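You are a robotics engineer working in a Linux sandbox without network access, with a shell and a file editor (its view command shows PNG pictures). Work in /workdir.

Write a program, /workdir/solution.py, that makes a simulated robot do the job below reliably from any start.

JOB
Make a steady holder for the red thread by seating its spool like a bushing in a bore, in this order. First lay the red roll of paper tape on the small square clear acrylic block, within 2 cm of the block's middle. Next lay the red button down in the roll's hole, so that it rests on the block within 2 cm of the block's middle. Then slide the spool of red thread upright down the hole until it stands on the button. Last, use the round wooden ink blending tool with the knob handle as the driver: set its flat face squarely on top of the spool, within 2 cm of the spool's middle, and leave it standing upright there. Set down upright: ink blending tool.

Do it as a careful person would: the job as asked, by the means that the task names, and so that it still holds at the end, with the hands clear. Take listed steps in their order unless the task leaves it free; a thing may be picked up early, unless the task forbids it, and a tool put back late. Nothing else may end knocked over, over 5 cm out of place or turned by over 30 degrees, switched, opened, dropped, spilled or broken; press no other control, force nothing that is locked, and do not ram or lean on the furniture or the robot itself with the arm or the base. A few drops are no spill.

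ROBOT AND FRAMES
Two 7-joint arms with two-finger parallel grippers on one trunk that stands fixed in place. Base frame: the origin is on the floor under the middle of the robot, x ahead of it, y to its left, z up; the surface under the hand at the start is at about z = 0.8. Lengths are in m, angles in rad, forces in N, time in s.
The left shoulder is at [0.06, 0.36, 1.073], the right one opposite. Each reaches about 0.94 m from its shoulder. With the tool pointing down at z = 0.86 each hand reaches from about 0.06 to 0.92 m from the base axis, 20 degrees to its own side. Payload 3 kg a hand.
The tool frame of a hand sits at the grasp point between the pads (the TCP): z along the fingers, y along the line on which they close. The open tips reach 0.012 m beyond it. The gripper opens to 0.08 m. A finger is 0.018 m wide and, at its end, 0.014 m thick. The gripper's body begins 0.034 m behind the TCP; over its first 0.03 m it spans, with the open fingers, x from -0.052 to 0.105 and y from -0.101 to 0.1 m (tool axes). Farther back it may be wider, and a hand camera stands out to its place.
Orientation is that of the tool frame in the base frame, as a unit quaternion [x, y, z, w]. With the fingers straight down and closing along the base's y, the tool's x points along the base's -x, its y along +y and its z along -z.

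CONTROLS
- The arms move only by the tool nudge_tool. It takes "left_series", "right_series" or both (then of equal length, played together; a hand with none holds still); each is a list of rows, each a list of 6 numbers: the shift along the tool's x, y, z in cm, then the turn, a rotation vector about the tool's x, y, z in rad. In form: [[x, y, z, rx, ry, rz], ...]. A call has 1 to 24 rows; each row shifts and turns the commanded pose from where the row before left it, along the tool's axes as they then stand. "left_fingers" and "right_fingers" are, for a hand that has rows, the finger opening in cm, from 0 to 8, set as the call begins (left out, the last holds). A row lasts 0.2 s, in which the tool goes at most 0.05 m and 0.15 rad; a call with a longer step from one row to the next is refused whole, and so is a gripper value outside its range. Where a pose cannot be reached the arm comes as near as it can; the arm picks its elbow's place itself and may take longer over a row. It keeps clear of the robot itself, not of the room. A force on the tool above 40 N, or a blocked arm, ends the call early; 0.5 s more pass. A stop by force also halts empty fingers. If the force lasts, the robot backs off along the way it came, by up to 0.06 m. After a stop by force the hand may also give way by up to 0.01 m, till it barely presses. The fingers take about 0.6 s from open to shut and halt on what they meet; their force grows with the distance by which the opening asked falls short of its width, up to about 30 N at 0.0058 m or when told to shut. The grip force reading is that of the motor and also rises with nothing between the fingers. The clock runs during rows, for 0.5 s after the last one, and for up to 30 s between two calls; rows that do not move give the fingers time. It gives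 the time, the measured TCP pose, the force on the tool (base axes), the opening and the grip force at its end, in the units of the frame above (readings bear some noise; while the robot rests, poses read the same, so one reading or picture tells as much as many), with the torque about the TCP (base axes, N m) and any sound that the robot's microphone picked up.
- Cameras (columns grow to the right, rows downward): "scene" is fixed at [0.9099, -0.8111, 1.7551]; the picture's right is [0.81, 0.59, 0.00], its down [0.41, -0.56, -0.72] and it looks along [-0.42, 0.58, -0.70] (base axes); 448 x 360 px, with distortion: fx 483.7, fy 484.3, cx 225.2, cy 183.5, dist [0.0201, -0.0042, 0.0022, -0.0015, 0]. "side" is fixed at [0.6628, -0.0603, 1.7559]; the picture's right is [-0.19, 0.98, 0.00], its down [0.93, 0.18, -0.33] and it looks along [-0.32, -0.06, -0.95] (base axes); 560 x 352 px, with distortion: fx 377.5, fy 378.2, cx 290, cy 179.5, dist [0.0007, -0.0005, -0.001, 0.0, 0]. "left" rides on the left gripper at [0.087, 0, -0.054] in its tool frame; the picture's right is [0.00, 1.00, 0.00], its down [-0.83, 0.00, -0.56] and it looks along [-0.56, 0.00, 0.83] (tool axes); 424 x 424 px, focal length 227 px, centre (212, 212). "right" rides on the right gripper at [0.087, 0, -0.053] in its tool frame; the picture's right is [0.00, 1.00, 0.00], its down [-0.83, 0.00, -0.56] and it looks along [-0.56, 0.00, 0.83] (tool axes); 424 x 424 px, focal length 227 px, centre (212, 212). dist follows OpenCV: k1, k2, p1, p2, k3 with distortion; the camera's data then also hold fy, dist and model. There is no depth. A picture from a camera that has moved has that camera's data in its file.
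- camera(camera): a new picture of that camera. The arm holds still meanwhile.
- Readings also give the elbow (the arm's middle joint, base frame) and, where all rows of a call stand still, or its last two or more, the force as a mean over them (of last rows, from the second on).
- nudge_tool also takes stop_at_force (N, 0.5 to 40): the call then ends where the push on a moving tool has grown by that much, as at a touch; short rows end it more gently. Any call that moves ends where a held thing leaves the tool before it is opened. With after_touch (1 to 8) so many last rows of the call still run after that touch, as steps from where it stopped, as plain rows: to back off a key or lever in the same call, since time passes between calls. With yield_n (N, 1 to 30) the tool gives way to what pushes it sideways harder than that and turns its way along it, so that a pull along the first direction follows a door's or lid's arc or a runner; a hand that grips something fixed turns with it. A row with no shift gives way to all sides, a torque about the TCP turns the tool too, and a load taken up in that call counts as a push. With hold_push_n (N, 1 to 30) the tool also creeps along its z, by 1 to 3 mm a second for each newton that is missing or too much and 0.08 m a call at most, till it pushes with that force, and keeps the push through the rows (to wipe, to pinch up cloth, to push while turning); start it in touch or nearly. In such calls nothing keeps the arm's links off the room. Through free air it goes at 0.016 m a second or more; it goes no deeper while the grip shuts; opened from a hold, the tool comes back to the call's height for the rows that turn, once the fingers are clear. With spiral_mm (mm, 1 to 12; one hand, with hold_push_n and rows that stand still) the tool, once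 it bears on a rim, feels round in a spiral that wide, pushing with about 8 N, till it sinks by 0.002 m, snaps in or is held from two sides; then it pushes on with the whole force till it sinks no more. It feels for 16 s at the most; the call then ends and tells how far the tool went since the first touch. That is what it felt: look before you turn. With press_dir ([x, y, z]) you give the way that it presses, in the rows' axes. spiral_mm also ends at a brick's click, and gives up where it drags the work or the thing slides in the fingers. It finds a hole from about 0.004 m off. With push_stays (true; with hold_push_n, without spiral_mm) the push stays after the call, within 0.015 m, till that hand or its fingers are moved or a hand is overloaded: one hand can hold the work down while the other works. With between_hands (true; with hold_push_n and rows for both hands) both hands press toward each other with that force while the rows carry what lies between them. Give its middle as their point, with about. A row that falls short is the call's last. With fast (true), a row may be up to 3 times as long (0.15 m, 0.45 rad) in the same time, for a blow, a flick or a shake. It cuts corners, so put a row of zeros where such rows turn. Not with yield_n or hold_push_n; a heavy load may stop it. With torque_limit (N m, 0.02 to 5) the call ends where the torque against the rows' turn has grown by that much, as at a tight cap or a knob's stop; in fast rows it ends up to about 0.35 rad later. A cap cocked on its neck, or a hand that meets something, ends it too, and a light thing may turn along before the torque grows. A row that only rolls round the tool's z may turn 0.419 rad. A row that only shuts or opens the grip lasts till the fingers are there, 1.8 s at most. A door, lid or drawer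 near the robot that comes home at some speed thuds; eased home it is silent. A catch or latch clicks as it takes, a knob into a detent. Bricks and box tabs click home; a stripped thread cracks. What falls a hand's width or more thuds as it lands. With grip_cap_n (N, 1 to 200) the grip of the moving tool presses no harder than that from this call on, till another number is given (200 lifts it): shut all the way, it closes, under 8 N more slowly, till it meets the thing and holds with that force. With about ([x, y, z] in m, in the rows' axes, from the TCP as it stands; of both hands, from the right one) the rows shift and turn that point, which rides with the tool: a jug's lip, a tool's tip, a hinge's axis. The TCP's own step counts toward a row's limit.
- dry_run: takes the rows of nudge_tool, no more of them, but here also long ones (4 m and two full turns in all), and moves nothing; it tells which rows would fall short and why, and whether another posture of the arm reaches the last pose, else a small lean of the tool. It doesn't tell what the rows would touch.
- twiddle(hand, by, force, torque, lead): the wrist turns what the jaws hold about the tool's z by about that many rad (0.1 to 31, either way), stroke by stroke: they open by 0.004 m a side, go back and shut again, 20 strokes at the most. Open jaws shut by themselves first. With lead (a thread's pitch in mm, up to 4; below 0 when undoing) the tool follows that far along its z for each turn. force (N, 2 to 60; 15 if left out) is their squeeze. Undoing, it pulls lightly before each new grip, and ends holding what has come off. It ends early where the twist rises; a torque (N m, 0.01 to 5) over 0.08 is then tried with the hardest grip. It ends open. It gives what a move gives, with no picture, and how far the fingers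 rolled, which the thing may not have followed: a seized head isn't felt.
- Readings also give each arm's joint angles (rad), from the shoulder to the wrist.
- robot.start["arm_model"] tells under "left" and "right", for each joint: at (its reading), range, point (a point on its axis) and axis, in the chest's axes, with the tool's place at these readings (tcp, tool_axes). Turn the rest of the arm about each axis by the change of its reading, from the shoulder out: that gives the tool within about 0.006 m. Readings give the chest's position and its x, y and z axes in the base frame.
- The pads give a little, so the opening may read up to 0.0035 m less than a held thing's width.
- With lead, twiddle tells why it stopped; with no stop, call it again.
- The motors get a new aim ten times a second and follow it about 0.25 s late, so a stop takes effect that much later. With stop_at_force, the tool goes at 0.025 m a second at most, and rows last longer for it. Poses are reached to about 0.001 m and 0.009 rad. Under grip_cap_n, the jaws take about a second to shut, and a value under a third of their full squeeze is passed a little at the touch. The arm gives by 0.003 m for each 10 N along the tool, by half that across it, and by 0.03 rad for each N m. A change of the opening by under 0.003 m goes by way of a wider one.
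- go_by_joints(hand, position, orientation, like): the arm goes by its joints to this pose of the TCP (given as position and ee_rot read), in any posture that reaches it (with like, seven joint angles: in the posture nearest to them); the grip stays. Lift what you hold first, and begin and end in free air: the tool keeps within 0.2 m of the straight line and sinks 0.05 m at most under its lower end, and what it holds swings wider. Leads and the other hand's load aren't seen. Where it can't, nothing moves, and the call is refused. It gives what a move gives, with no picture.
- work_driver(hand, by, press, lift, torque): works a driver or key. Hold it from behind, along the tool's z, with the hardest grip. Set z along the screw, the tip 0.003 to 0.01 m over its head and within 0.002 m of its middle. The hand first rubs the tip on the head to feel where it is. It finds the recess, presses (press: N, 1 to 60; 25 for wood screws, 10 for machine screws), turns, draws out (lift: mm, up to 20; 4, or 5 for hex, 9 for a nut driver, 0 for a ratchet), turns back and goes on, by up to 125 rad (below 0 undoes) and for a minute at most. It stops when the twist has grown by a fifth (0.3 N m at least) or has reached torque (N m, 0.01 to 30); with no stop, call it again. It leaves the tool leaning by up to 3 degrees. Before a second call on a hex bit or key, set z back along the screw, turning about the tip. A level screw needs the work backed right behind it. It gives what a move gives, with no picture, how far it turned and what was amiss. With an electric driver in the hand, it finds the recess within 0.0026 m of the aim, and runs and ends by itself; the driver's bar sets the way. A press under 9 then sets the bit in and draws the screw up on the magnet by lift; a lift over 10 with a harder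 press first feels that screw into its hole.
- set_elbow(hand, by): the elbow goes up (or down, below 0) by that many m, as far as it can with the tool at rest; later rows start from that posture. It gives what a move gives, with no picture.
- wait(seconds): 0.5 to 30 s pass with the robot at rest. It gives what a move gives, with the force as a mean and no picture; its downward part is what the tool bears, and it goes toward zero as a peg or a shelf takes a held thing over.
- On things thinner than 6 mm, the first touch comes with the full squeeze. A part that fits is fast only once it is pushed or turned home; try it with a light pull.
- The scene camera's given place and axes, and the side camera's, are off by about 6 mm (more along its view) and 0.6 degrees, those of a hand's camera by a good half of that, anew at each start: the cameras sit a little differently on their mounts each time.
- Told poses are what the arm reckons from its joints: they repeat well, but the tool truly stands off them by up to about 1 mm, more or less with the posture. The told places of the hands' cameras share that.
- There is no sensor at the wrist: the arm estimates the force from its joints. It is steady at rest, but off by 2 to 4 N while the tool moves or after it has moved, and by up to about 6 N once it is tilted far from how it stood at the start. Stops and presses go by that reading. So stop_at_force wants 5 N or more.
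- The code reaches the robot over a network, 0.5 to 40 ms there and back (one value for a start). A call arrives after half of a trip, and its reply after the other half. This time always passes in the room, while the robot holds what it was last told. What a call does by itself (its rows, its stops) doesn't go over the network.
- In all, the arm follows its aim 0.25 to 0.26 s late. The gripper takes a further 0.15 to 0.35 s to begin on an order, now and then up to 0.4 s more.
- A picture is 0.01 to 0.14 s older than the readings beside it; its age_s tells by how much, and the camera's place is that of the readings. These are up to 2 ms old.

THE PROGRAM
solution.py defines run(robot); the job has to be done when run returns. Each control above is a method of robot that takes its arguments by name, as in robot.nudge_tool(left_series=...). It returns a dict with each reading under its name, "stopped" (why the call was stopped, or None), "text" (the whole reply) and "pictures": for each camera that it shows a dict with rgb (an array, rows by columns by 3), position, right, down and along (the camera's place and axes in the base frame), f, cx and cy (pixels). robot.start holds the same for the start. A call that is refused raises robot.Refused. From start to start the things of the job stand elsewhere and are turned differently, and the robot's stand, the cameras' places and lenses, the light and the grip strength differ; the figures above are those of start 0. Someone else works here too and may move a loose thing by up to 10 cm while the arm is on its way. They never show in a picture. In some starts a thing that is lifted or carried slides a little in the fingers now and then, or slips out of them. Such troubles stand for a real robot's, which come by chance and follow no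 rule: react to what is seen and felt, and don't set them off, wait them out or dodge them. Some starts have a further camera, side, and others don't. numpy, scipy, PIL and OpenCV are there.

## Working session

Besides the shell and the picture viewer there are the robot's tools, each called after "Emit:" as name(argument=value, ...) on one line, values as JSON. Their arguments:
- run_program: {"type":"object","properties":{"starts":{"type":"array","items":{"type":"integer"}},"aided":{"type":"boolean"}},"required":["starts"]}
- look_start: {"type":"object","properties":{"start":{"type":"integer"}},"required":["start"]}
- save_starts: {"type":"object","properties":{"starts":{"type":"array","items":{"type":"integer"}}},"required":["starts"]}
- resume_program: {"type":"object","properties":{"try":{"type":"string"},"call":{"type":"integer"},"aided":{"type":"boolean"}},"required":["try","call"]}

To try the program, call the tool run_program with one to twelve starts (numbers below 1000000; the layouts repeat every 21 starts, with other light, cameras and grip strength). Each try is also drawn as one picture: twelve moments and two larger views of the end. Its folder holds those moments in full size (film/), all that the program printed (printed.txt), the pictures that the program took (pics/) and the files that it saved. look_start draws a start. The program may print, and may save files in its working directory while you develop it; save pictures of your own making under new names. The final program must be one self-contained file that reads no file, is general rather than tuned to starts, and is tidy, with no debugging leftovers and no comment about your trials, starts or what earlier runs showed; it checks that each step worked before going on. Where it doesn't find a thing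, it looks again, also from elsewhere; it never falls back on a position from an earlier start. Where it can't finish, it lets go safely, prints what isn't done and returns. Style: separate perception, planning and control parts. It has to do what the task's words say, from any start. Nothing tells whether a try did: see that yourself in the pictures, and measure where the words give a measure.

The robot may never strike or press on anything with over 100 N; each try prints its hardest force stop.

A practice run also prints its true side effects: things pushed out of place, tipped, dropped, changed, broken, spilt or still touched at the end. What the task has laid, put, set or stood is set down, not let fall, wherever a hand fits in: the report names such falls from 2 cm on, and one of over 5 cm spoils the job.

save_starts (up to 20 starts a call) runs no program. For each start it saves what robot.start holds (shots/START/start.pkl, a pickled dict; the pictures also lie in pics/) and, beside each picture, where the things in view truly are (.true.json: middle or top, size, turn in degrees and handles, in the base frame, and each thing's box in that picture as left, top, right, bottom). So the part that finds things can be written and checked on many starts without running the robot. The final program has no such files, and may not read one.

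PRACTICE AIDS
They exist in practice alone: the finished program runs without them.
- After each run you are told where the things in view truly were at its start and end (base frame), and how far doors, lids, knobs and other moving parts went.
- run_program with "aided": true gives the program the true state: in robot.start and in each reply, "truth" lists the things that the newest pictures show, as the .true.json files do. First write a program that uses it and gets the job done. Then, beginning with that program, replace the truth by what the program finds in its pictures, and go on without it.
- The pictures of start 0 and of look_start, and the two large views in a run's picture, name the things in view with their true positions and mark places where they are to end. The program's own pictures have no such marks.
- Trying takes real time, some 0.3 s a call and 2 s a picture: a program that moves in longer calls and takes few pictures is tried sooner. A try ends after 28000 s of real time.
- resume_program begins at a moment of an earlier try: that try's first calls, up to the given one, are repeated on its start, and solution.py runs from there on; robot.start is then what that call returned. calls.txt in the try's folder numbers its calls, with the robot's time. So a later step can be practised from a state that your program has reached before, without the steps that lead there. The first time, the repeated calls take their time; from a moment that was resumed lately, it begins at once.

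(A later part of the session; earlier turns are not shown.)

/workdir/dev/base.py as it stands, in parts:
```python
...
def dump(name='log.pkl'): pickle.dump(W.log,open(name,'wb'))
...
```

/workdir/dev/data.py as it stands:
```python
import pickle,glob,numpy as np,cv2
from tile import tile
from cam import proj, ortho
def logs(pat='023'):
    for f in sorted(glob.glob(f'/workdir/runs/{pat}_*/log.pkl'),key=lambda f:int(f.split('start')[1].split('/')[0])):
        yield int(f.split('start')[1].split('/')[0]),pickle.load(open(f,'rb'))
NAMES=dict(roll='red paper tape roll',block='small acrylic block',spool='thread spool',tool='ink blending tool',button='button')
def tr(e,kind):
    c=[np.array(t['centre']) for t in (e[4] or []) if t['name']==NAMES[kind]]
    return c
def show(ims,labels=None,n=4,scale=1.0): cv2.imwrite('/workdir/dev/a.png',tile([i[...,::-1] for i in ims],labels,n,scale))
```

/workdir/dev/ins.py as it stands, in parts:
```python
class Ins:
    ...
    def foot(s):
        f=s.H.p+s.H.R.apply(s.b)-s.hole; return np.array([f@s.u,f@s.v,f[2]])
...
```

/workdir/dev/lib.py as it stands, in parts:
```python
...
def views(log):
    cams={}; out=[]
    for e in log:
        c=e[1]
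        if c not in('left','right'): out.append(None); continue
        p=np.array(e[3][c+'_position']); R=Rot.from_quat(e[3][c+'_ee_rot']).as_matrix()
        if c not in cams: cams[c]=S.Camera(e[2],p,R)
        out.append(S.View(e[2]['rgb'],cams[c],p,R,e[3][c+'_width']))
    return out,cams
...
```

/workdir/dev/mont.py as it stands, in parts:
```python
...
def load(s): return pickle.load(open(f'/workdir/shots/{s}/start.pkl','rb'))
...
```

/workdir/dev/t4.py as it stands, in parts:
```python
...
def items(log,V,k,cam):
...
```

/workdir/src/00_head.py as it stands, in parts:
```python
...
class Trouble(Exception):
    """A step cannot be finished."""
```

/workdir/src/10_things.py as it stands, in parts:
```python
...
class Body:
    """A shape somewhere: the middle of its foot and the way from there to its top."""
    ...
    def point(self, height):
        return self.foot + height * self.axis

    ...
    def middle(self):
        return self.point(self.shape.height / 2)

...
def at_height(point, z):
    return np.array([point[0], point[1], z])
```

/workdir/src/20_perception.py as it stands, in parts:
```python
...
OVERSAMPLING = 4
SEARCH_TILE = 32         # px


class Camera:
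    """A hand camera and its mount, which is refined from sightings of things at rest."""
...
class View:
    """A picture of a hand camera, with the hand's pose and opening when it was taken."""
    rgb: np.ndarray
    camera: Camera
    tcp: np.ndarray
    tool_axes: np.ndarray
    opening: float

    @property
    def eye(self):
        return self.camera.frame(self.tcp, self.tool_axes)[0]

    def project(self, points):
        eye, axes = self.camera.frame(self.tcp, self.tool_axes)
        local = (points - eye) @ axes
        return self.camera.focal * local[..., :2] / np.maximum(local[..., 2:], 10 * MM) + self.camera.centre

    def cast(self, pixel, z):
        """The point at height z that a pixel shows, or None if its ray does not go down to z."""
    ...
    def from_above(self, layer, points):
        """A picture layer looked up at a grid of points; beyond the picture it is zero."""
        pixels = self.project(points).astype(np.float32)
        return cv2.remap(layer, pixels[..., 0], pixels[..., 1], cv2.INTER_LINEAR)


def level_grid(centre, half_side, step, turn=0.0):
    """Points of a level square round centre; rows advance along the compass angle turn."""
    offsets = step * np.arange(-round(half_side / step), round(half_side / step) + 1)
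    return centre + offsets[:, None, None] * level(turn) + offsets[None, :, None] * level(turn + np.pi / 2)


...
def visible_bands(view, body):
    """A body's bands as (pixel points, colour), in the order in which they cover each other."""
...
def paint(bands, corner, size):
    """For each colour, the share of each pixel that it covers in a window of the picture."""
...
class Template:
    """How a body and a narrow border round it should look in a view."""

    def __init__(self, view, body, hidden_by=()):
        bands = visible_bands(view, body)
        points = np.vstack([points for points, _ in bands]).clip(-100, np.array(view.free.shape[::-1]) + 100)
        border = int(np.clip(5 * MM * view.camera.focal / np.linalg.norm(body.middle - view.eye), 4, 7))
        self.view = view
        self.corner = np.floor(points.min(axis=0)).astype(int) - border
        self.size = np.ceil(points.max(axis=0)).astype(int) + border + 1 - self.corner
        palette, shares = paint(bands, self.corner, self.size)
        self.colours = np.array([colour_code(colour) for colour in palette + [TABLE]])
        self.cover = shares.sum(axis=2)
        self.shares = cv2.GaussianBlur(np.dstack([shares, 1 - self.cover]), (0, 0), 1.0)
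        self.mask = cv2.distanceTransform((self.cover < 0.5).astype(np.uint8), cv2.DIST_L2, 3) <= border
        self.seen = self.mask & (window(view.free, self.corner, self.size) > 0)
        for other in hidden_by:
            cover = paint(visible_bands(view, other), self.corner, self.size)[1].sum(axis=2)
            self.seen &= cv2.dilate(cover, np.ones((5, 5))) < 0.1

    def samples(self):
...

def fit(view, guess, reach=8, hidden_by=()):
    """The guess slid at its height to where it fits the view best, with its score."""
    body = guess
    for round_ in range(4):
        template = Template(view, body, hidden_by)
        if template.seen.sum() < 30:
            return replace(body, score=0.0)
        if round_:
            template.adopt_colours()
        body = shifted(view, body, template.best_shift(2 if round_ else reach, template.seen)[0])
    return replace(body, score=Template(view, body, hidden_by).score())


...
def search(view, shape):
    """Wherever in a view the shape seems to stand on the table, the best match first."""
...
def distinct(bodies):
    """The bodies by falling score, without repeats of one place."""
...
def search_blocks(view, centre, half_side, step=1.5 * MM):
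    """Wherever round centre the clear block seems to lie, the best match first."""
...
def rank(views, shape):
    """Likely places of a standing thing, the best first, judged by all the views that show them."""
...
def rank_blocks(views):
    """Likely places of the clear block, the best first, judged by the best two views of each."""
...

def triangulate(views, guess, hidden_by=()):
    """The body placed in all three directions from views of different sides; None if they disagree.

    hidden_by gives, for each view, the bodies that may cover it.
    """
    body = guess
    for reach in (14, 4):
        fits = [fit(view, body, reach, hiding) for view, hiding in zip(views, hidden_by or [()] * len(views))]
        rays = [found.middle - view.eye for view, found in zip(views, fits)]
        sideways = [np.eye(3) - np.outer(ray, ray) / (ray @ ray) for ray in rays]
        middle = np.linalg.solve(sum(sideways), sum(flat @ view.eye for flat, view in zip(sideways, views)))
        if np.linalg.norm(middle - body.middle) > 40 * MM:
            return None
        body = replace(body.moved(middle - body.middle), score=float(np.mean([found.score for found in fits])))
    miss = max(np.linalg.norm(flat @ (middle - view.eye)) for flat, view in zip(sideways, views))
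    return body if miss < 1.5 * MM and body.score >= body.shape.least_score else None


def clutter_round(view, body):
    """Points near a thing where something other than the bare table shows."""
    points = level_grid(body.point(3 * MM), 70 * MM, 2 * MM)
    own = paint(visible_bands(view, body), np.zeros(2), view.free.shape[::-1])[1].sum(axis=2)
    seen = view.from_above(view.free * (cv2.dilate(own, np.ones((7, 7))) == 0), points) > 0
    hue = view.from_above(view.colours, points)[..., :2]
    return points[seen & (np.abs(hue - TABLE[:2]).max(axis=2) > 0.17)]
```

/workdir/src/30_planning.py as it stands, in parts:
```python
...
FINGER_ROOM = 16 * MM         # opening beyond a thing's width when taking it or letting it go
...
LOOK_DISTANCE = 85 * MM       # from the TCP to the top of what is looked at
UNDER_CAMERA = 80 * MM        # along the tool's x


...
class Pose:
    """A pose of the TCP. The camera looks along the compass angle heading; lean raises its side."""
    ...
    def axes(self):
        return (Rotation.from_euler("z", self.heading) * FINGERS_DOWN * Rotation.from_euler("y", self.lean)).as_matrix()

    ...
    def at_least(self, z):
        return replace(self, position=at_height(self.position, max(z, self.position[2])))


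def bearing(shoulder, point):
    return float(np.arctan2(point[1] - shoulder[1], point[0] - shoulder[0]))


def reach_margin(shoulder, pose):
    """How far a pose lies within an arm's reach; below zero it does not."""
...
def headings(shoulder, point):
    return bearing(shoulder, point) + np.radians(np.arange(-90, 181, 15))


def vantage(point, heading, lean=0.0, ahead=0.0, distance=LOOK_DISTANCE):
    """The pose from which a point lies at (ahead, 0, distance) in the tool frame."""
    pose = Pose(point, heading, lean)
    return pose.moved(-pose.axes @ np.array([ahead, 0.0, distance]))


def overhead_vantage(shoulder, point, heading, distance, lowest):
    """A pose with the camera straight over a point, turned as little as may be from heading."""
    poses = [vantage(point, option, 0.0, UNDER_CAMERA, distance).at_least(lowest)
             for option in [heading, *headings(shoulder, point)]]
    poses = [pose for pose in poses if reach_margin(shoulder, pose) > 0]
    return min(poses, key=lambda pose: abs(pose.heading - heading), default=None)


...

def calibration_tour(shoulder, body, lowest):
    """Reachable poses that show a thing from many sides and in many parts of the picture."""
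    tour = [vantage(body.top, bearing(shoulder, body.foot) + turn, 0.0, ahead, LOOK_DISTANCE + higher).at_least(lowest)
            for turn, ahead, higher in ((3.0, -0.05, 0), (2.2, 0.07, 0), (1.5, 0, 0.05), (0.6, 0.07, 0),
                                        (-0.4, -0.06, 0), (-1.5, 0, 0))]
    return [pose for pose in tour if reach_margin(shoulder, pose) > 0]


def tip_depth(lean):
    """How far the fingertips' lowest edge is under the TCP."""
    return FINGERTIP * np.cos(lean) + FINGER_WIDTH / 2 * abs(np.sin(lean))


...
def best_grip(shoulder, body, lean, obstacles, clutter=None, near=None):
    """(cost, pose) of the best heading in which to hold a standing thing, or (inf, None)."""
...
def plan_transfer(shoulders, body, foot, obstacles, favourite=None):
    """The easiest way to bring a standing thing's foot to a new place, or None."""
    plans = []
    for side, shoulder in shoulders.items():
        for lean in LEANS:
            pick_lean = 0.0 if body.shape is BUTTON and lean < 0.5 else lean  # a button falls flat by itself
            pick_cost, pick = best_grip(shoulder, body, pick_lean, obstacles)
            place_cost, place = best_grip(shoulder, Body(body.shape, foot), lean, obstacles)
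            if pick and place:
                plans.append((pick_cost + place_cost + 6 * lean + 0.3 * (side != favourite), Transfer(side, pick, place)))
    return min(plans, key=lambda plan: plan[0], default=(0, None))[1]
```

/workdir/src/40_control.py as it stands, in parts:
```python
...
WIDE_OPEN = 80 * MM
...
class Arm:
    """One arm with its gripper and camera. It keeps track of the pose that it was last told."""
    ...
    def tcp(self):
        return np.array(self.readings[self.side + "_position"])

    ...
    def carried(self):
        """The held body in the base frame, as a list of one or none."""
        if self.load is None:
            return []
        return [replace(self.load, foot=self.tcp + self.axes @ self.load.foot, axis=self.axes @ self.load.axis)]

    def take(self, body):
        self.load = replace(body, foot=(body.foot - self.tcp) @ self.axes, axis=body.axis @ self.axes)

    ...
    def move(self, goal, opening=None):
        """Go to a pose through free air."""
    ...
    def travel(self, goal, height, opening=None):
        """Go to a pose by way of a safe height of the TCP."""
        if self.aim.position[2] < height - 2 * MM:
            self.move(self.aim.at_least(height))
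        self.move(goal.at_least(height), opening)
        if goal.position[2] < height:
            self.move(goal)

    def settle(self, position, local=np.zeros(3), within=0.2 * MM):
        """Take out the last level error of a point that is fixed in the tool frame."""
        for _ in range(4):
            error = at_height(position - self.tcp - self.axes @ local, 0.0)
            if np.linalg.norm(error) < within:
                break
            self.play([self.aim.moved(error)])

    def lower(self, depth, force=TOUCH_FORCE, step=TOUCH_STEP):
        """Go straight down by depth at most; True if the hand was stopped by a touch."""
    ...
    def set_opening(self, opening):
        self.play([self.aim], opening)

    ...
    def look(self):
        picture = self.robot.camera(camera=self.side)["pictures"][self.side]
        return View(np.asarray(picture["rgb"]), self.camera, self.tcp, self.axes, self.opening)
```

```bash
cd /workdir/src; python3 - <<'E'
s=open('20_perception.py').read()
s=s.replace('''    opening: float

    @property
    def eye''','''    opening: float
    carried: list

    @property
    def eye''').replace('''"""A picture of a hand camera, with the hand's pose and opening when it was taken."""''','''"""A picture of a hand camera, with the hand's pose, opening and load when it was taken."""''')
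s=s.replace('''    """How a body and a narrow border round it should look in a view."""

    def __init__(self, view, body, hidden_by=()):''','''    """How a body and a narrow border round it should look in a view, leaving out other bodies."""

    def __init__(self, view, body, others=()):''')
s=s.replace('''        for other in hidden_by:
            cover = paint(visible_bands(view, other), self.corner, self.size)[1].sum(axis=2)
            self.seen &= cv2.dilate(cover, np.ones((5, 5))) < 0.1
''','''        for other in [*others, *view.carried]:
            if other.shape is not body.shape:
                taken = cv2.dilate(paint(visible_bands(view, other), self.corner, self.size)[1].sum(axis=2), SQUARE_5) > 0.1
                if other.middle[2] < body.middle[2]:
                    taken &= cv2.erode(self.cover, SQUARE_5) < 0.9
                self.seen &= ~taken
''').replace('''SEARCH_TILE = 32         # px
''','''SEARCH_TILE = 32         # px
SQUARE_5 = np.ones((5, 5), np.uint8)
''')
s=s.replace('def fit(view, guess, reach=8, hidden_by=()):','def fit(view, guess, reach=8, others=()):').replace('Template(view, body, hidden_by)','Template(view, body, others)')
s=s.replace('''def triangulate(views, guess, hidden_by=()):
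    """The body placed in all three directions from views of different sides; None if they disagree.

    hidden_by gives, for each view, the bodies that may cover it.
    """''','''def triangulate(views, guess, others=()):
    """The body placed in all three directions from views of different sides; None if they disagree."""''')
s=s.replace('''[fit(view, body, reach, hiding) for view, hiding in zip(views, hidden_by or [()] * len(views))]''','''[fit(view, body, reach, others) for view in views]''')
s+='''

def recognise(view, guess, others):
    """The thing at the guessed place or, if it has been moved, near it; None if it does not show."""
    body = fit(view, guess, 14, others)
    if body.score >= guess.shape.least_score:
        return body
    leads = [fit(view, lead, 3, others) for lead in search(view, guess.shape)[:4] if gap(lead.foot, guess.foot) < 0.16]
    return next((lead for lead in distinct(leads) if lead.score >= guess.shape.least_score), None)


def button_in_hole(view, roll):
    """Whether a view from straight above shows the button lying flat in the roll's hole."""
    points = level_grid(roll.point(BUTTON.height), 14 * MM, 0.5 * MM)
    offsets = points - roll.point(BUTTON.height)
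    red = (view.from_above(view.colours, points)[..., 0] < 0.66) & (np.linalg.norm(offsets, axis=2) < 13 * MM)
    share = red.sum() * (0.5 * MM) ** 2 / (np.pi * BUTTON.radius ** 2)
    return share > 0.7 and np.linalg.norm(offsets[red].mean(axis=0)) < 4 * MM
'''
open('20_perception.py','w').write(s)
s=open('40_control.py').read()
s=s.replace('self.tcp, self.axes, self.opening)','self.tcp, self.axes, self.opening, self.carried)')
open('40_control.py','w').write(s)
s=open('30_planning.py').read()
a=s.index('def overhead_vantage'); b=s.index('def calibration_tour')
s=s[:a]+'''def nearest_vantage(shoulder, point, heading, ahead, distance, lowest):
    """The reachable upright vantage that is turned least from heading, or None."""
    poses = [vantage(point, option, 0.0, ahead, distance).at_least(lowest)
             for option in [heading, *headings(shoulder, point)]]
    return min((pose for pose in poses if reach_margin(shoulder, pose) > 0),
               key=lambda pose: abs(pose.heading - heading), default=None)


def survey_vantages(shoulder, point, heading, lowest, distance=LOOK_DISTANCE):
    """Reachable poses that show a point from well apart; the first is turned least from heading."""
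    wishes = [(0.0, 0.0), (1.5, 0.0), (-1.5, 0.0), (0.0, UNDER_CAMERA), (0.0, -50 * MM), (0.8, -90 * MM), (-0.8, -90 * MM)]
    poses, rays = [], []
    for turn, ahead in wishes:
        pose = nearest_vantage(shoulder, point, heading + turn, ahead, distance + max(0.0, -ahead), lowest)
        if pose is not None:
            ray = point - pose.position - pose.axes @ CAMERA_PLACE
            ray /= np.linalg.norm(ray)
            if all(ray @ other < np.cos(0.4) for other in rays):
                poses.append(pose)
                rays.append(ray)
    return poses


def aiming_vantage(shoulder, point, place, hang):
    """A pose near place from which a point shows past a load that hangs that far under the TCP."""
    poses = [vantage(point, place.heading, place.lean, ahead, hang + 60 * MM) for ahead in (60 * MM, 30 * MM, 0.0)]
    return next((pose for pose in poses if reach_margin(shoulder, pose) > 0), poses[-1])


'''+s[b:]
s=s.replace('''UNDER_CAMERA = 80 * MM        # along the tool's x
''','''CAMERA_PLACE = np.array([87, 0, -54]) * MM  # in the tool frame
UNDER_CAMERA = 82 * MM        # along the tool's x
''')
s=s.replace('''            place_cost, place = best_grip(shoulder, Body(body.shape, foot), lean, obstacles)
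''','''            place_cost, place = best_grip(shoulder, Body(body.shape, foot), lean, obstacles,
                                          near=bearing(shoulder, foot) + np.pi / 2)
''')
s+='''

def survey_stations(side, round_):
    """Poses from which one hand's camera sees its half of the table; each round differs."""
    sign = 1 if side == "left" else -1
    rounds = ([(x, 0.2, 1.08, 0.0) for x in (0.36, 0.52, 0.68)],
              [(0.40, 0.16, 1.03, -0.6), (0.42, 0.38, 1.03, 0.0), (0.62, 0.36, 1.03, 0.0), (0.66, 0.16, 1.03, -0.6)],
              [(0.36, 0.24, 1.14, 0.5), (0.55, 0.17, 1.14, -0.9), (0.72, 0.22, 1.14, 0.0)])
    return [Pose(np.array([x, sign * y, z]), sign * heading, 0.15) for x, y, z, heading in rounds[round_]]


def parking_pose(side):
    sign = 1 if side == "left" else -1
    return Pose(np.array([0.33, sign * 0.62, 1.12]), sign * 0.6)
'''
open('30_planning.py','w').write(s)
E
cat > 50_bench.py <<'E'


# =====================================================================================
# Looking and handling
# =====================================================================================

SHAPES = (ROLL, BUTTON, SPOOL, TOOL)
SURVEY_ROUNDS = 3
HEADROOM = 20 * MM  # between the hand or its load and the tallest thing


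class Bench:
    """The two arms and what is known of the things on the table."""

    def __init__(self, robot):
        self.arms = {side: Arm(robot, side) for side in ("left", "right")}
        self.shoulders = {side: arm.shoulder for side, arm in self.arms.items()}
        self.busy = None       # the side of the arm that is over the table while the other is parked
        self.things = {}       # shape: body, as last seen
        self.leads = {shape: [] for shape in SHAPES}  # further places where a thing may be
        self.block_leads = []

    def others(self, shape):
        return [body for body in self.things.values() if body.shape is not shape]

    def safe_height(self, arm):
        """The height of the TCP at which the hand and its load pass over everything."""
        tallest = max([TABLE_Z + TOOL.height] + [body.top[2] for body in self.things.values()])
        hang = max([tip_depth(0.6)] + [arm.tcp[2] - body.foot[2] for body in arm.carried])
        return tallest + hang + (HEADROOM if arm.load else HEADROOM / 2)

    def go(self, arm, pose, opening=None):
        arm.travel(pose, self.safe_height(arm), opening)

    def use(self, side):
        """An arm, with the other one out of its way."""
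        if self.busy != side:
            for other in self.arms.values():
                if other.side != side:
                    self.go(other, parking_pose(other.side))
            self.busy = side
        return self.arms[side]

    def look_from(self, arm, pose):
        self.go(arm, pose, None if arm.load else WIDE_OPEN)
        return arm.look()

    # ----- finding -----

    def survey(self, round_, shapes, block=False):
        """Look over the whole table with both hands and note where the things seem to be."""
        views = []
        arms = sorted(self.arms.values(), key=lambda arm: arm.side != self.busy)
        for stations in zip(*(survey_stations(arm.side, round_) for arm in arms)):
            for arm, station in zip(arms, stations):
                self.go(arm, station, 0.0)
            views += [arm.look() for arm in arms]
        self.busy = None
        for shape in shapes:
            self.leads[shape] = [lead for lead in rank(views, shape) if not self.explained(lead)][:3]
            self.next_lead(shape)
        if block:
            self.block_leads = rank_blocks(views)[:4]

    def explained(self, lead):
        """Whether another thing, seen more surely, already stands where a lead points."""
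        return any(gap(lead.foot, other.foot) < 25 * MM and other.score > lead.score for other in self.others(lead.shape))

    def next_lead(self, shape):
        self.things.pop(shape, None)
        if self.leads[shape]:
            self.things[shape] = self.leads[shape].pop(0)

    def whereabouts(self, shape):
        """The likeliest place of a thing; the table is surveyed anew while none is known."""
        for round_ in range(SURVEY_ROUNDS):
            if shape not in self.things:
                self.survey(round_, [shape])
        if shape not in self.things:
            raise Trouble(f"the {shape.name} is nowhere to be seen")
        return self.things[shape]

    def arm_to_see(self, point):
        """The arm that best shows a point from several sides."""
        def merit(side):
            shoulder = self.shoulders[side]
            return min(3, len(survey_vantages(shoulder, point, bearing(shoulder, point), 0.0))), side == self.busy
        return self.use(max(self.arms, key=merit))

    def find_block(self):
        """The middle of the block's top face, confirmed from close by."""
        for round_ in range(SURVEY_ROUNDS):
            if not self.block_leads:
                self.survey(round_, [], block=True)
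            while self.block_leads:
                lead = self.block_leads.pop(0).middle
                arm = self.arm_to_see(lead)
                sightings = []
                for pose in survey_vantages(arm.shoulder, lead, bearing(arm.shoulder, lead), self.safe_height(arm), 0.14)[:3]:
                    sightings += search_blocks(self.look_from(arm, pose), lead, 0.12)[:1]
                best = max(sightings, key=lambda block: block.score, default=None)
                agreeing = [block.middle for block in sightings if gap(block.middle, best.middle) < 15 * MM]
                if len(agreeing) > 1 and best.score > 0.75:
                    return np.mean(agreeing, axis=0) + UP * (BLOCK_HEIGHT / 2 + 2 * MM)
        raise Trouble("the small acrylic block is nowhere to be seen")

    def calibrate(self, side):
        """Find how an arm's camera sits on its mount by viewing one thing from all round."""
        for _ in range(5):
            arm = self.use(side)
            tours = [(body, calibration_tour(arm.shoulder, body, self.safe_height(arm)))
                     for body in self.things.values() if body.shape is not TOOL]
            body, tour = max(tours, key=lambda option: len(option[1]) - (option[0].shape is BUTTON), default=(None, []))
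            if len(tour) < 4:
                break
            views = []
            for pose in tour:
                views.append(self.look_from(arm, pose))
                seen = recognise(views[-1], body, self.others(body.shape))
                if seen is None or gap(seen.foot, body.foot) > 20 * MM:
                    self.note(body.shape, seen)
                    break
            else:
                if all(arm.camera.calibrate([(view, fit(view, body, 14, self.others(body.shape))) for view in views])
                       for _ in range(2)):
                    arm.camera.calibrated = True
                    return
        raise Trouble(f"the {side} camera could not be calibrated")

    def note(self, shape, body):
        """Remember where a thing was seen, or move on to the next lead if it was not."""
        if body is None:
            self.next_lead(shape)
        else:
            self.things[shape] = body

    def measure(self, arm, guess, heading=None):
        """A thing's exact place from two sides, and the views; None if it is not near the guess."""
        others = self.others(guess.shape)
        heading = arm.aim.heading if heading is None else heading
        views = []
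        for pose in survey_vantages(arm.shoulder, guess.top, heading, self.safe_height(arm))[:3]:
            views.append(self.look_from(arm, pose))
            for earlier in views[:-1]:
                body = triangulate([earlier, views[-1]], guess, others)
                if body is not None:
                    return body, [earlier, views[-1]]
        return None, views

    # ----- handling -----

    def fetch(self, shape, foot):
        """Pick a thing up to bring its foot to a place; gives the arm and the pose for that place."""
        for _ in range(8):
            guess = self.whereabouts(shape)
            plan = plan_transfer(self.shoulders, guess, foot, self.others(shape), self.busy)
            if plan is None:
                self.next_lead(shape)
                continue
            if not self.arms[plan.side].camera.calibrated:
                self.calibrate(plan.side)
                continue
            arm = self.use(plan.side)
            body, views = self.measure(arm, guess, plan.pick.heading)
            if body is None:
                moved = recognise(views[-1], guess, self.others(shape)) if views else None
                self.note(shape, moved)
                continue
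            self.note(shape, body)
            pose = best_grip(arm.shoulder, body, plan.pick.lean, self.others(shape),
                             clutter_round(views[0], body), near=plan.pick.heading)[1]
            if pose is not None and self.grasp(arm, body, pose):
                return arm, plan.place
        raise Trouble(f"the {shape.name} could not be picked up")

    def grasp(self, arm, body, pose):
        """Close the fingers round a measured thing and lift it a little; False if that fails."""
        shape, others = body.shape, self.others(body.shape)
        pose = pose.moved(UP * max(0.0, TABLE_Z - body.foot[2]))
        above = pose.at_least(body.top[2] + tip_depth(pose.lean) + 10 * MM)
        self.go(arm, above, shape.grip_width + FINGER_ROOM)
        arm.settle(pose.position)
        view = arm.look()
        still = fit(view, body, 4, others)
        if gap(still.foot, body.foot) > 3 * MM or still.score < 0.6 * shape.least_score:
            self.note(shape, recognise(view, body, others) or body)
            return False
        arm.lower(arm.tcp[2] - pose.position[2] - 4 * MM, step=4 * MM)
        if arm.tcp[2] < pose.position[2] + 7 * MM:
            arm.settle(pose.position)
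            arm.lower(arm.tcp[2] - pose.position[2], step=1 * MM)
        if abs(arm.tcp[2] - pose.position[2]) < 1.5 * MM:
            arm.set_opening(0.0)
            if abs(arm.opening - shape.grip_width) < 3.5 * MM:
                closing = arm.axes[:, 1]
                arm.take(body.moved(closing * ((arm.tcp - body.foot) @ closing)))
                self.things.pop(shape)
                return True
        self.let_go(arm, shape)
        return False

    def let_go(self, arm, shape):
        """Open the fingers and draw the hand straight up."""
        arm.load = None
        arm.set_opening(shape.grip_width + FINGER_ROOM)
        arm.move(arm.aim.at_least(self.safe_height(arm)))

    def bring(self, arm, place, foot):
        """Move the load's foot exactly to a point, with the hand turned as in place."""
        pose = replace(place, position=foot - place.axes @ arm.load.foot)
        if gap(pose.position, arm.tcp) > 10 * MM:
            arm.move(pose.at_least(min(arm.tcp[2], pose.position[2] + 30 * MM)))
        arm.move(pose)
        arm.settle(foot, arm.load.foot)

    def set_down(self, arm, place, foot):
        """Lower the load over a point till it touches; gives the body as it then stands."""
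        self.bring(arm, place, foot + 12 * MM * UP)
        touched = arm.lower(8 * MM)
        arm.settle(foot, arm.load.foot)
        if not (touched or arm.lower(25 * MM, step=1.5 * MM)):
            raise Trouble(f"nothing was under the {arm.load.shape.name}")
        return Body(arm.load.shape, arm.carried[0].foot, score=1.0)

    def release(self, arm, body):
        self.things[body.shape] = body
        self.let_go(arm, body.shape)
E
cat > 60_job.py <<'E'


# =====================================================================================
# The job
# =====================================================================================

ATTEMPTS = 4
PUSH_FORCE = 20.0


class Job:
    def __init__(self, robot):
        self.bench = Bench(robot)
        self.block = None
        self.shortfalls = []

    def aim_at(self, arm, place, shape):
        """See the thing that the load is to go on once more, past the load."""
        bench = self.bench
        target = bench.things[shape]
        hang = arm.tcp[2] - arm.carried[0].foot[2]
        view = bench.look_from(arm, aiming_vantage(arm.shoulder, target.top, place, hang))
        seen = fit(view, target, 10, bench.others(shape))
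        if seen.score < shape.least_score:
            raise Trouble(f"the {shape.name} is no longer in its place")
        bench.note(shape, seen)
        return seen

    def lay_roll(self):
        bench = self.bench
        self.block = bench.find_block()
        arm, place = bench.fetch(ROLL, self.block)
        view = bench.look_from(arm, aiming_vantage(arm.shoulder, self.block, place, 60 * MM))
        for block in search_blocks(view, self.block, 0.12)[:1]:
            if block.score > 0.7 and gap(block.middle, self.block) > 15 * MM:
                self.block = at_height(block.middle, self.block[2])
        bench.release(arm, bench.set_down(arm, place, self.block))
        roll = bench.measure(arm, bench.things[ROLL])[0]
        bench.note(ROLL, roll)
        if roll is None or gap(roll.foot, self.block) > 10 * MM or abs(roll.foot[2] - self.block[2]) > 5 * MM:
            raise Trouble("the roll does not lie on the middle of the block")

    def lay_button(self):
        bench = self.bench
        arm, place = bench.fetch(BUTTON, bench.things[ROLL].top)
        roll = self.aim_at(arm, place, ROLL)
        under_tips = tip_depth(place.lean) + 1.5 * MM
        bench.bring(arm, place, roll.top + UP * (under_tips + (place.axes @ arm.load.foot)[2]))
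        bench.let_go(arm, BUTTON)
        view = bench.look_from(arm, nearest_vantage(arm.shoulder, roll.top, place.heading, UNDER_CAMERA,
                                                    LOOK_DISTANCE, bench.safe_height(arm)))
        if not button_in_hole(view, fit(view, roll)):
            raise Trouble("the button does not lie flat in the roll's hole")

    def seat_spool(self):
        bench = self.bench
        arm, place = bench.fetch(SPOOL, bench.things[ROLL].top)
        roll = self.aim_at(arm, place, ROLL)
        spool = bench.set_down(arm, place, roll.top)
        start = arm.aim
        arm.lower(13 * MM, force=PUSH_FORCE, step=1 * MM)
        arm.move(start)
        bench.release(arm, spool)
        spool, views = bench.measure(arm, spool)
        bench.note(SPOOL, spool)
        roll = spool and triangulate(views, roll, [spool])
        if roll is None:
            raise Trouble("the spool does not stand upright in the roll")
        bench.note(ROLL, roll)
        if gap(spool.foot, roll.foot) > 3 * MM:
            raise Trouble("the spool is not in the middle of the roll's hole")

    def stand_tool(self):
        bench = self.bench
        arm, place = bench.fetch(TOOL, bench.things[SPOOL].top)
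        spool = self.aim_at(arm, place, SPOOL)
        bench.release(arm, bench.set_down(arm, place, spool.top))
        tool = bench.measure(arm, bench.things[TOOL])[0]
        bench.note(TOOL, tool)
        if tool is None or np.linalg.norm(tool.foot - spool.top) > 8 * MM:
            raise Trouble("the tool does not stand on the middle of the spool")

    def run(self):
        self.bench.survey(0, (ROLL, SPOOL, TOOL, BUTTON), block=True)
        for step in (self.lay_roll, self.lay_button, self.seat_spool, self.stand_tool):
            step()


def run(robot):
    try:
        Job(robot).run()
    except Trouble as trouble:
        print("Not done:", trouble)
E
cat > 90_debug.py <<'E'


# ---- debug shim ----
import pickle, traceback, functools, time as _time
_LOG = []
_SHORT = {'red paper tape roll': 'roll', 'small acrylic block': 'block', 'thread spool': 'spool', 'ink blending tool': 'tool', 'button': 'btn'}
_STACK = []
class _Spy:
    def __init__(s, robot):
        s._r = robot; s.start = robot.start; s.Refused = robot.Refused; s.last = robot.start; s.n = 0; s.seen = {}
    def _truth(s, r):
        for t in r.get('truth') or []:
            if t['name'] in _SHORT:
                k = _SHORT[t['name']]; c = np.array(t['centre'])
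                if k == 'btn':
                    old = s.seen.setdefault('btns', [])
                    if not any(np.linalg.norm(c - o) < 0.0015 for o in old): old.append(c); print('      TRUE btn', c, t['tilt'])
                elif k not in s.seen or np.linalg.norm(s.seen[k][0] - c) > 0.0005 or s.seen[k][1] != t['tilt']:
                    s.seen[k] = (c, t['tilt']); print('      TRUE', k, c, t['tilt'])
    def nudge_tool(s, **kw):
        s.n += 1
        r = s.last = s._r.nudge_tool(**kw); side = 'left' if 'left_series' in kw else 'right'
        print(f"    {s.n} {'/'.join(_STACK[-2:])} {side[0]} rows {len(kw[side+'_series'])} t {r['time']} p {r[side+'_position']} F {r[side+'_contact_force']} w {r[side+'_width']}", (r['stopped'] or '')[:150], *[f'{k}={v}' for k, v in r.items() if 'sound' in k or 'heard' in k])
        return r
    def camera(s, camera):
        s.n += 1
        r = s._r.camera(camera=camera)
        _LOG.append((f"{s.n} {'/'.join(_STACK[-3:-1])}", camera, r['pictures'][camera], {k: v for k, v in s.last.items() if k not in ('pictures', 'truth')}, r.get('truth'), _CTX()))
        print(f'    {s.n} pic {len(_LOG)-1}'); s._truth(r)
        return r
    def __getattr__(s, k):
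        f = getattr(s._r, k)
        def g(**kw):
            s.n += 1; r = f(**kw); print('   ', s.n, k, r.get('stopped'))
            if 'left_position' in r: s.last = r
            return r
        return g
def _fmt(v):
    if isinstance(v, Body): return f'{v.shape.name}{(v.foot*1000).round(1).tolist()}' + ('' if v.axis[2] > 0.99999 else f'ax{v.axis.round(3).tolist()}') + f's{v.score:.2f}'
    if isinstance(v, Block): return f'block{(v.middle*1000).round().tolist()}s{v.score:.2f}'
    if isinstance(v, Pose): return f'pose{(v.position*1000).round(1).tolist()}h{v.heading:.2f}l{v.lean:.2f}'
    if isinstance(v, Transfer): return f'{v.side} {_fmt(v.pick)} {_fmt(v.place)}'
    if isinstance(v, Arm): return v.side
    if isinstance(v, View): return 'view'
    if isinstance(v, (list, tuple)): return '[' + ', '.join(_fmt(x) for x in v[:5]) + ']'
    if isinstance(v, np.ndarray): return str((v*1000).round(1).tolist()) if v.size < 7 else 'arr'
    return str(v)
def _wrap(f, name, show=True):
    @functools.wraps(f)
    def g(*a, **k):
        _STACK.append(name)
        try:
            r = f(*a, **k)
        except Trouble as t:
            print('  !!', name, t); raise
        finally:
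            _STACK.pop()
        if show: print('  >', name, _fmt(r), (a[0].error * 1000).round(1) if isinstance(a[0], Camera) else '')
        return r
    return g
_BENCH = []
def _CTX():
    if not _BENCH: return None
    b = _BENCH[0]
    pack = lambda x: (x.shape.name, x.foot, x.axis, x.score)
    return dict(error={s: a.camera.error.copy() for s, a in b.arms.items()}, cal={s: a.camera.calibrated for s, a in b.arms.items()},
                things=[pack(x) for x in b.things.values()], carried={s: [pack(x) for x in a.carried] for s, a in b.arms.items()})
_init = Bench.__init__
def _binit(s, r): _init(s, r); _BENCH[:] = [s]
Bench.__init__ = _binit
for _n in ('rank', 'rank_blocks', 'triangulate', 'recognise', 'button_in_hole', 'plan_transfer', 'search_blocks', 'fit_in_hand', 'search_lying'):
    if _n in globals(): globals()[_n] = _wrap(globals()[_n], _n)
for _c, _quiet in ((Job, ()), (Bench, ('others', 'safe_height', 'explained', 'note', 'next_lead', 'go', 'use', 'look_from'))):
    for _n, _f in list(vars(_c).items()):
        if callable(_f) and not _n.startswith('_') and _n not in _quiet: setattr(_c, _n, _wrap(_f, _n))
for _n in ('settle', 'lower', 'set_opening', 'look'): setattr(Arm, _n, _wrap(getattr(Arm, _n), _n, False))
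Camera.calibrate = _wrap(Camera.calibrate, 'camcal')
_run = run
def run(robot):
    t0 = _time.process_time()
    try:
        _run(_Spy(robot))
    except Exception:
        traceback.print_exc(); print(traceback.format_exc())
    print('cpu', round(_time.process_time() - t0))
    pickle.dump(_LOG, open('log.pkl', 'wb'))
E
cat > ../dev/build.sh <<'E'
#!/bin/bash
cd /workdir/src
if [ "$1" = final ]; then cat [0-8]*.py > ../solution.py; else cat [0-9]*.py $1 > ../solution.py; fi
python3 -m py_compile ../solution.py && wc -l ../solution.py
E
chmod +x ../dev/build.sh; ../dev/build.sh; sed -i "s/e\[3\]\[c+'_width'\]))/e[3][c+'_width'],[]))/" ../dev/lib.py
```

```text
1223 ../solution.py
```

Emit:
run_program(starts=[3], aided=true)

```text
start 3: the program ran to its end; ended at 65 s after 23 calls; force stops 0; side effects: none; picture: runs/024_start3/film.png
truly, at the start (base frame, m): red paper tape roll middle [0.476, -0.167, 0.807], turned -82.0 degrees; small acrylic block middle [0.712, -0.008, 0.809], turned -75.0 degrees; button middle [0.416, -0.197, 0.802], turned 38.0 degrees; thread spool middle [0.588, 0.353, 0.821], turned -23.0 degrees; ink blending tool middle [0.462, 0.05, 0.832], turned -61.0 degrees; button middle [0.555, -0.2, 0.802], turned -90.0 degrees; medium silver snowflake middle [0.727, 0.003, 0.804], turned -88.0 degrees; large silver snowflake middle [0.784, -0.034, 0.804], turned -33.0 degrees; white card panel middle [0.768, -0.005, 0.804], turned -129.0 degrees; grid paper pad middle [0.774, -0.011, 0.802], turned -90.0 degrees; small silver snowflake middle [0.769, 0.033, 0.804], turned -67.0 degrees; aqua snowflake middle [0.882, -0.178, 0.817], turned -77.0 degrees; large acrylic block middle [0.655, 0.275, 0.806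], turned -82.0 degrees; scratched cutting plate middle [0.901, -0.157, 0.814], turned -96.0 degrees; white background card middle [0.67, 0.4, 0.8], turned -94.0 degrees; silver sparkle pen middle [0.664, -0.368, 0.806], turned 95.0 degrees
truly, at the end (base frame, m): red paper tape roll middle [0.476, -0.167, 0.807], turned -82.0 degrees; small acrylic block middle [0.712, -0.008, 0.809], turned -75.0 degrees; button middle [0.416, -0.197, 0.802], turned 38.0 degrees; thread spool middle [0.588, 0.353, 0.821], turned -23.0 degrees; ink blending tool middle [0.462, 0.05, 0.832], turned -61.0 degrees; button middle [0.555, -0.2, 0.802], turned -90.0 degrees; teal sparkle pen middle [0.627, -0.364, 0.806], turned 92.0 degrees; fine-tip glue bottle middle [0.555, -0.4, 0.812], turned -90.0 degrees; glue nozzle middle [0.595, -0.4, 0.812], turned -90.0 degrees; silver sparkle pen middle [0.664, -0.368, 0.806], turned 95.0 degrees; gold sparkle pen middle [0.701, -0.372, 0.806], turned 98.0 degrees; teal pen cap middle [0.629, -0.42, 0.806], turned 92.0 degrees; wax picker middle [0.735, -0.347, 0.804], turned -3.0 degrees; silver pen cap middle [0.669, -0.424, 0.806], turned 95.0 degrees; medium silver snowflake middle [0.727, 0.003, 0.804], turned -88.0 degrees; gold pen cap middle [0.708, -0.427, 0.806], turned 98.0 degrees
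k[461.0, 32.0, 805.0]s0.65, block[222.0, -136.0, 805.0]s0.61] 
  > search_blocks [block[713.0, -9.0, 805.0]s0.88, block[462.0, 57.0, 805.0]s0.58, block[649.0, 302.0, 805.0]s0.54, block[579.0, 352.0, 805.0]s0.50, block[649.0, 258.0, 805.0]s0.48] 
  > search_blocks [block[709.0, -9.0, 805.0]s0.90, block[479.0, -151.0, 805.0]s0.61, block[463.0, 29.0, 805.0]s0.60, block[463.0, 50.0, 805.0]s0.58, block[485.0, -175.0, 805.0]s0.58] 
  > search_blocks [block[713.0, -10.0, 805.0]s0.97, block[902.0, 374.0, 805.0]s0.74, block[856.0, -61.0, 805.0]s0.65, block[930.0, -58.0, 805.0]s0.63, block[887.0, 491.0, 805.0]s0.58] 
  > search_blocks [block[712.0, -9.0, 805.0]s0.95, block[691.0, -410.0, 805.0]s0.62, block[811.0, -388.0, 805.0]s0.60, block[620.0, -402.0, 805.0]s0.58, block[840.0, -387.0, 805.0]s0.57] 
  > rank_blocks [block[713.0, -10.0, 805.0]s0.96, block[463.0, 53.0, 805.0]s0.66, block[449.0, 42.0, 805.0]s0.66, block[461.0, 32.0, 805.0]s0.63, block[463.0, -171.0, 805.0]s0.62] 
  > survey None 
    13 find_block/arm_to_see r rows 16 t 43.6 p [0.3294, -0.6191, 1.1186] F [0.3, 0.6, 1.2] w 0.0 
  > arm_to_see left 
    14 lay_roll/find_block l rows 6 t 45.4 p [0.7128, -0.0096, 0.9452] F [-0.6, 1.1, 0.0] w 0.0798 
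    15 pic 6
  > search_blocks [block[711.0, -8.0, 805.0]s0.96] 
    16 lay_roll/find_block l rows 12 t 48.6 p [0.7126, -0.0091, 0.9457] F [-1.1, 0.8, 0.9] w 0.0798 
    17 pic 7
  > search_blocks [block[711.0, -13.0, 805.0]s0.93] 
    18 lay_roll/find_block l rows 23 t 54.9 p [0.713, -0.0099, 0.945] F [-0.6, 1.0, -2.1] w 0.0798 
    19 pic 8
  > search_blocks [block[717.0, -9.0, 805.0]s0.98] 
  > find_block [712.7, -9.7, 812.0] 
  > whereabouts tape roll[474.6, -165.8, 800.0]s0.78 
  > plan_transfer left pose[474.6, -165.8, 818.0]h-0.64l0.00 pose[712.7, -9.7, 830.0]h1.06l0.00 
    20 fetch/calibrate l rows 24 t 60.7 p [0.554, -0.1724, 0.9093] F [0.0, 2.3, -0.7] w 0.0798 
    21 fetch/calibrate l rows 7 t 63.1 p [0.5223, -0.1947, 0.9021] F [1.3, -0.8, 2.0] w 0.0798 
    22 fetch/calibrate l rows 3 t 63.8 p [0.5211, -0.1955, 0.9022] F [-0.5, 1.9, 0.4] w 0.0798 
    23 fetch/calibrate l rows 3 t 65.3 p [0.521, -0.1963, 0.9022] F [0.2, 1.5, -0.1] w 0.0798 
  !! calibrate the left arm cannot reach [ 0.5   -0.209  0.9  ]
  !! fetch the left arm cannot reach [ 0.5   -0.209  0.9  ]
  !! lay_roll the left arm cannot reach [ 0.5   -0.209  0.9  ]
  !! run the left arm cannot reach [ 0.5   -0.209  0.9  ]
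Not done: the left arm cannot reach [ 0.5   -0.209  0.9  ]
cpu 36
```

```bash
cd /workdir; wc -l src/*; tail -4 runs/024_start3/calls.txt | cut -c1-600; grep -v search_blocks runs/024_start3/printed.txt | grep '>' | head -6 | cut -c1-250
cat > dev/e21.py <<'E'
import numpy as np, json
from scipy.spatial.transform import Rotation as Rot
def down(yaw=0.0, lean=0.0):
    return Rot.from_euler('z', yaw) * Rot.from_quat([0,1,0,0]) * Rot.from_euler('y', lean)
def run(robot):
    st=robot.start
    print(st['text'][:1500])
    p=np.array(st['left_position']); R=Rot.from_quat(st['left_ee_rot'])
    r=robot.dry_run(left_series=[[*map(float,R.inv().apply(np.array([0.5,-0.209,0.9])-p)*100),0,0,0]]); print(r['text'])
    r=robot.nudge_tool(left_series=[[*map(float,R.inv().apply(np.array([0.5,-0.209,0.9])-p)*100),0,0,0]]); print(r['text'])
E
cp dev/e21.py solution.py
```

```text
   22 src/00_head.py
   96 src/10_things.py
  369 src/20_perception.py
  202 src/30_planning.py
  128 src/40_control.py
  227 src/50_bench.py
   93 src/60_job.py
   86 src/90_debug.py
 1223 total
20 60.7 s nudge_tool
21 63.1 s nudge_tool
22 63.8 s nudge_tool
23 65.3 s nudge_tool
  > rank [tape roll[474.6, -165.8, 800.0]s0.78] 
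  > rank [thread spool[583.4, 353.7, 800.0]s0.84, thread spool[292.4, 251.3, 800.0]s0.62, thread spool[415.0, -195.5, 800.0]s0.56, thread spool[811.2, 249.3, 800.0]s0.53] 
  > rank [blending tool[461.4, 46.7, 800.0]s0.77, blending tool[932.4, -49.6, 800.0]s0.58, blending tool[935.9, 43.4, 800.0]s0.56, blending tool[920.3, 46.2, 800.0]s0.55, blending tool[653.4, -531.2, 800.0]s0.55] 
  > rank [red button[415.9, -195.1, 800.0]s0.82, red button[595.3, 360.6, 800.0]s0.70] 
  > rank_blocks [block[713.0, -10.0, 805.0]s0.96, block[463.0, 53.0, 805.0]s0.66, block[449.0, 42.0, 805.0]s0.66, block[461.0, 32.0, 805.0]s0.63, block[463.0, -171.0, 805.0]s0.62] 
  > survey None 
```

Emit:
resume_program(try="024_start3", call=22)

```text
start 3: the program ran to its end; ended at 65 s after 2 calls; force stops 0; side effects: none; picture: runs/025_start3/film.png
truly, at the start (base frame, m): red paper tape roll middle [0.476, -0.167, 0.807], turned -82.0 degrees; small acrylic block middle [0.712, -0.008, 0.809], turned -75.0 degrees; button middle [0.416, -0.197, 0.802], turned 38.0 degrees; thread spool middle [0.588, 0.353, 0.821], turned -23.0 degrees; ink blending tool middle [0.462, 0.05, 0.832], turned -61.0 degrees; button middle [0.555, -0.2, 0.802], turned -90.0 degrees; medium silver snowflake middle [0.727, 0.003, 0.804], turned -88.0 degrees; large silver snowflake middle [0.784, -0.034, 0.804], turned -33.0 degrees; white card panel middle [0.768, -0.005, 0.804], turned -129.0 degrees; grid paper pad middle [0.774, -0.011, 0.802], turned -90.0 degrees; small silver snowflake middle [0.769, 0.033, 0.804], turned -67.0 degrees; aqua snowflake middle [0.882, -0.178, 0.817], turned -77.0 degrees; large acrylic block middle [0.655, 0.275, 0.806], turned -82.0 degrees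; scratched cutting plate middle [0.901, -0.157, 0.814], turned -96.0 degrees; white background card middle [0.67, 0.4, 0.8], turned -94.0 degrees; silver sparkle pen middle [0.664, -0.368, 0.806], turned 95.0 degrees
truly, at the end (base frame, m): red paper tape roll middle [0.476, -0.167, 0.807], turned -82.0 degrees; small acrylic block middle [0.712, -0.008, 0.809], turned -75.0 degrees; button middle [0.416, -0.197, 0.802], turned 38.0 degrees; thread spool middle [0.588, 0.353, 0.821], turned -23.0 degrees; ink blending tool middle [0.462, 0.05, 0.832], turned -61.0 degrees; button middle [0.555, -0.2, 0.802], turned -90.0 degrees; teal sparkle pen middle [0.627, -0.364, 0.806], turned 92.0 degrees; fine-tip glue bottle middle [0.555, -0.4, 0.812], turned -90.0 degrees; glue nozzle middle [0.595, -0.4, 0.812], turned -90.0 degrees; silver sparkle pen middle [0.664, -0.368, 0.806], turned 95.0 degrees; gold sparkle pen middle [0.701, -0.372, 0.806], turned 98.0 degrees; teal pen cap middle [0.629, -0.42, 0.806], turned 92.0 degrees; wax picker middle [0.735, -0.347, 0.804], turned -3.0 degrees; silver pen cap middle [0.669, -0.424, 0.806], turned 95.0 degrees; medium silver snowflake middle [0.727, 0.003, 0.804], turned -88.0 degrees; gold pen cap middle [0.708, -0.427, 0.806], turned 98.0 degrees
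time: 63.8
left_position: [0.5213, -0.1952, 0.9022]
left_ee_rot: [0.765, -0.644, 0.001, 0.0]
left_contact_force: [-0.5, 1.9, 0.4]
left_ft_torque: [-0.22, -0.07, 0.08]
left_width: 0.0798
left_finger_force: 0.1
left_joint angles: [1.698, 1.489, -1.564, 1.365, 1.489, 1.58, 2.075]
left_elbow: [0.1019, 0.0369, 1.098]
left hand out of reach, approached as far as the arm can: row 1 (row 1: joint 7 at its end (1 is at the shoulder); short by 0.008 m and 0.122 rad)
right_position: [0.3298, -0.6194, 1.1189]
right_ee_rot: [0.296, 0.955, -0.002, -0.001]
right_contact_force: [0.0, 0.7, 1.4]
right_ft_torque: [-0.05, -0.19, -0.03]
right_width: 0.0
right_finger_force: 22.9
right_joint angles: [-0.335, -0.62, -0.367, 2.498, -0.225, 1.237, 0.037]
right_elbow: [-0.064, -0.3482, 1.3751]
left joints allow a turn about the tool's z of: [5.76, 0.0]
chest position: [0.0001, 0.0001, 1.073]
chest axes: [[1.0, 0.0, -0.0001], [0.0, 1.0, 0.0], [0.0001, 0.0, 1.0]]
left hand would fall short: row 1 (row 1: joint 7 at its end (1 is at the shoulder); short by 0.021 m and 0.0 rad; another posture of the arm reaches the last pose)
time: 65.3
left_position: [0.5166, -0.1974, 0.9019]
left_ee_rot: [0.765, -0.644, 0.0, -0.001]
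left_contact_force: [0.6, 1.5, -0.4]
left_ft_torque: [-0.12, 0.11, 0.02]
left_width: 0.0798
left_finger_force: 0.0
left_joint angles: [1.707, 1.548, -1.627, 1.37, 1.559, 1.628, 2.077]
left_elbow: [0.099, 0.0358, 1.0851]
left hand out of reach, approached as far as the arm can: row 1 (row 1: joint 7 at its end (1 is at the shoulder); short by 0.021 m and 0.0 rad)
right_position: [0.3298, -0.6193, 1.1189]
right_ee_rot: [0.296, 0.955, -0.002, -0.001]
right_contact_force: [-0.5, 0.5, 0.2]
right_ft_torque: [-0.01, -0.25, -0.04]
right_width: 0.0
right_finger_force: 23.4
right_joint angles: [-0.335, -0.62, -0.367, 2.498, -0.225, 1.237, 0.037]
right_elbow: [-0.064, -0.3482, 1.3751]
left joints allow a turn about the tool's z of: [5.585, 0.0]
chest position: [-0.0, 0.0001, 1.073]
chest axes: [[1.0, 0.0, 0.0], [0.0, 1.0, 0.0], [0.0, 0.0, 1.0]]
```

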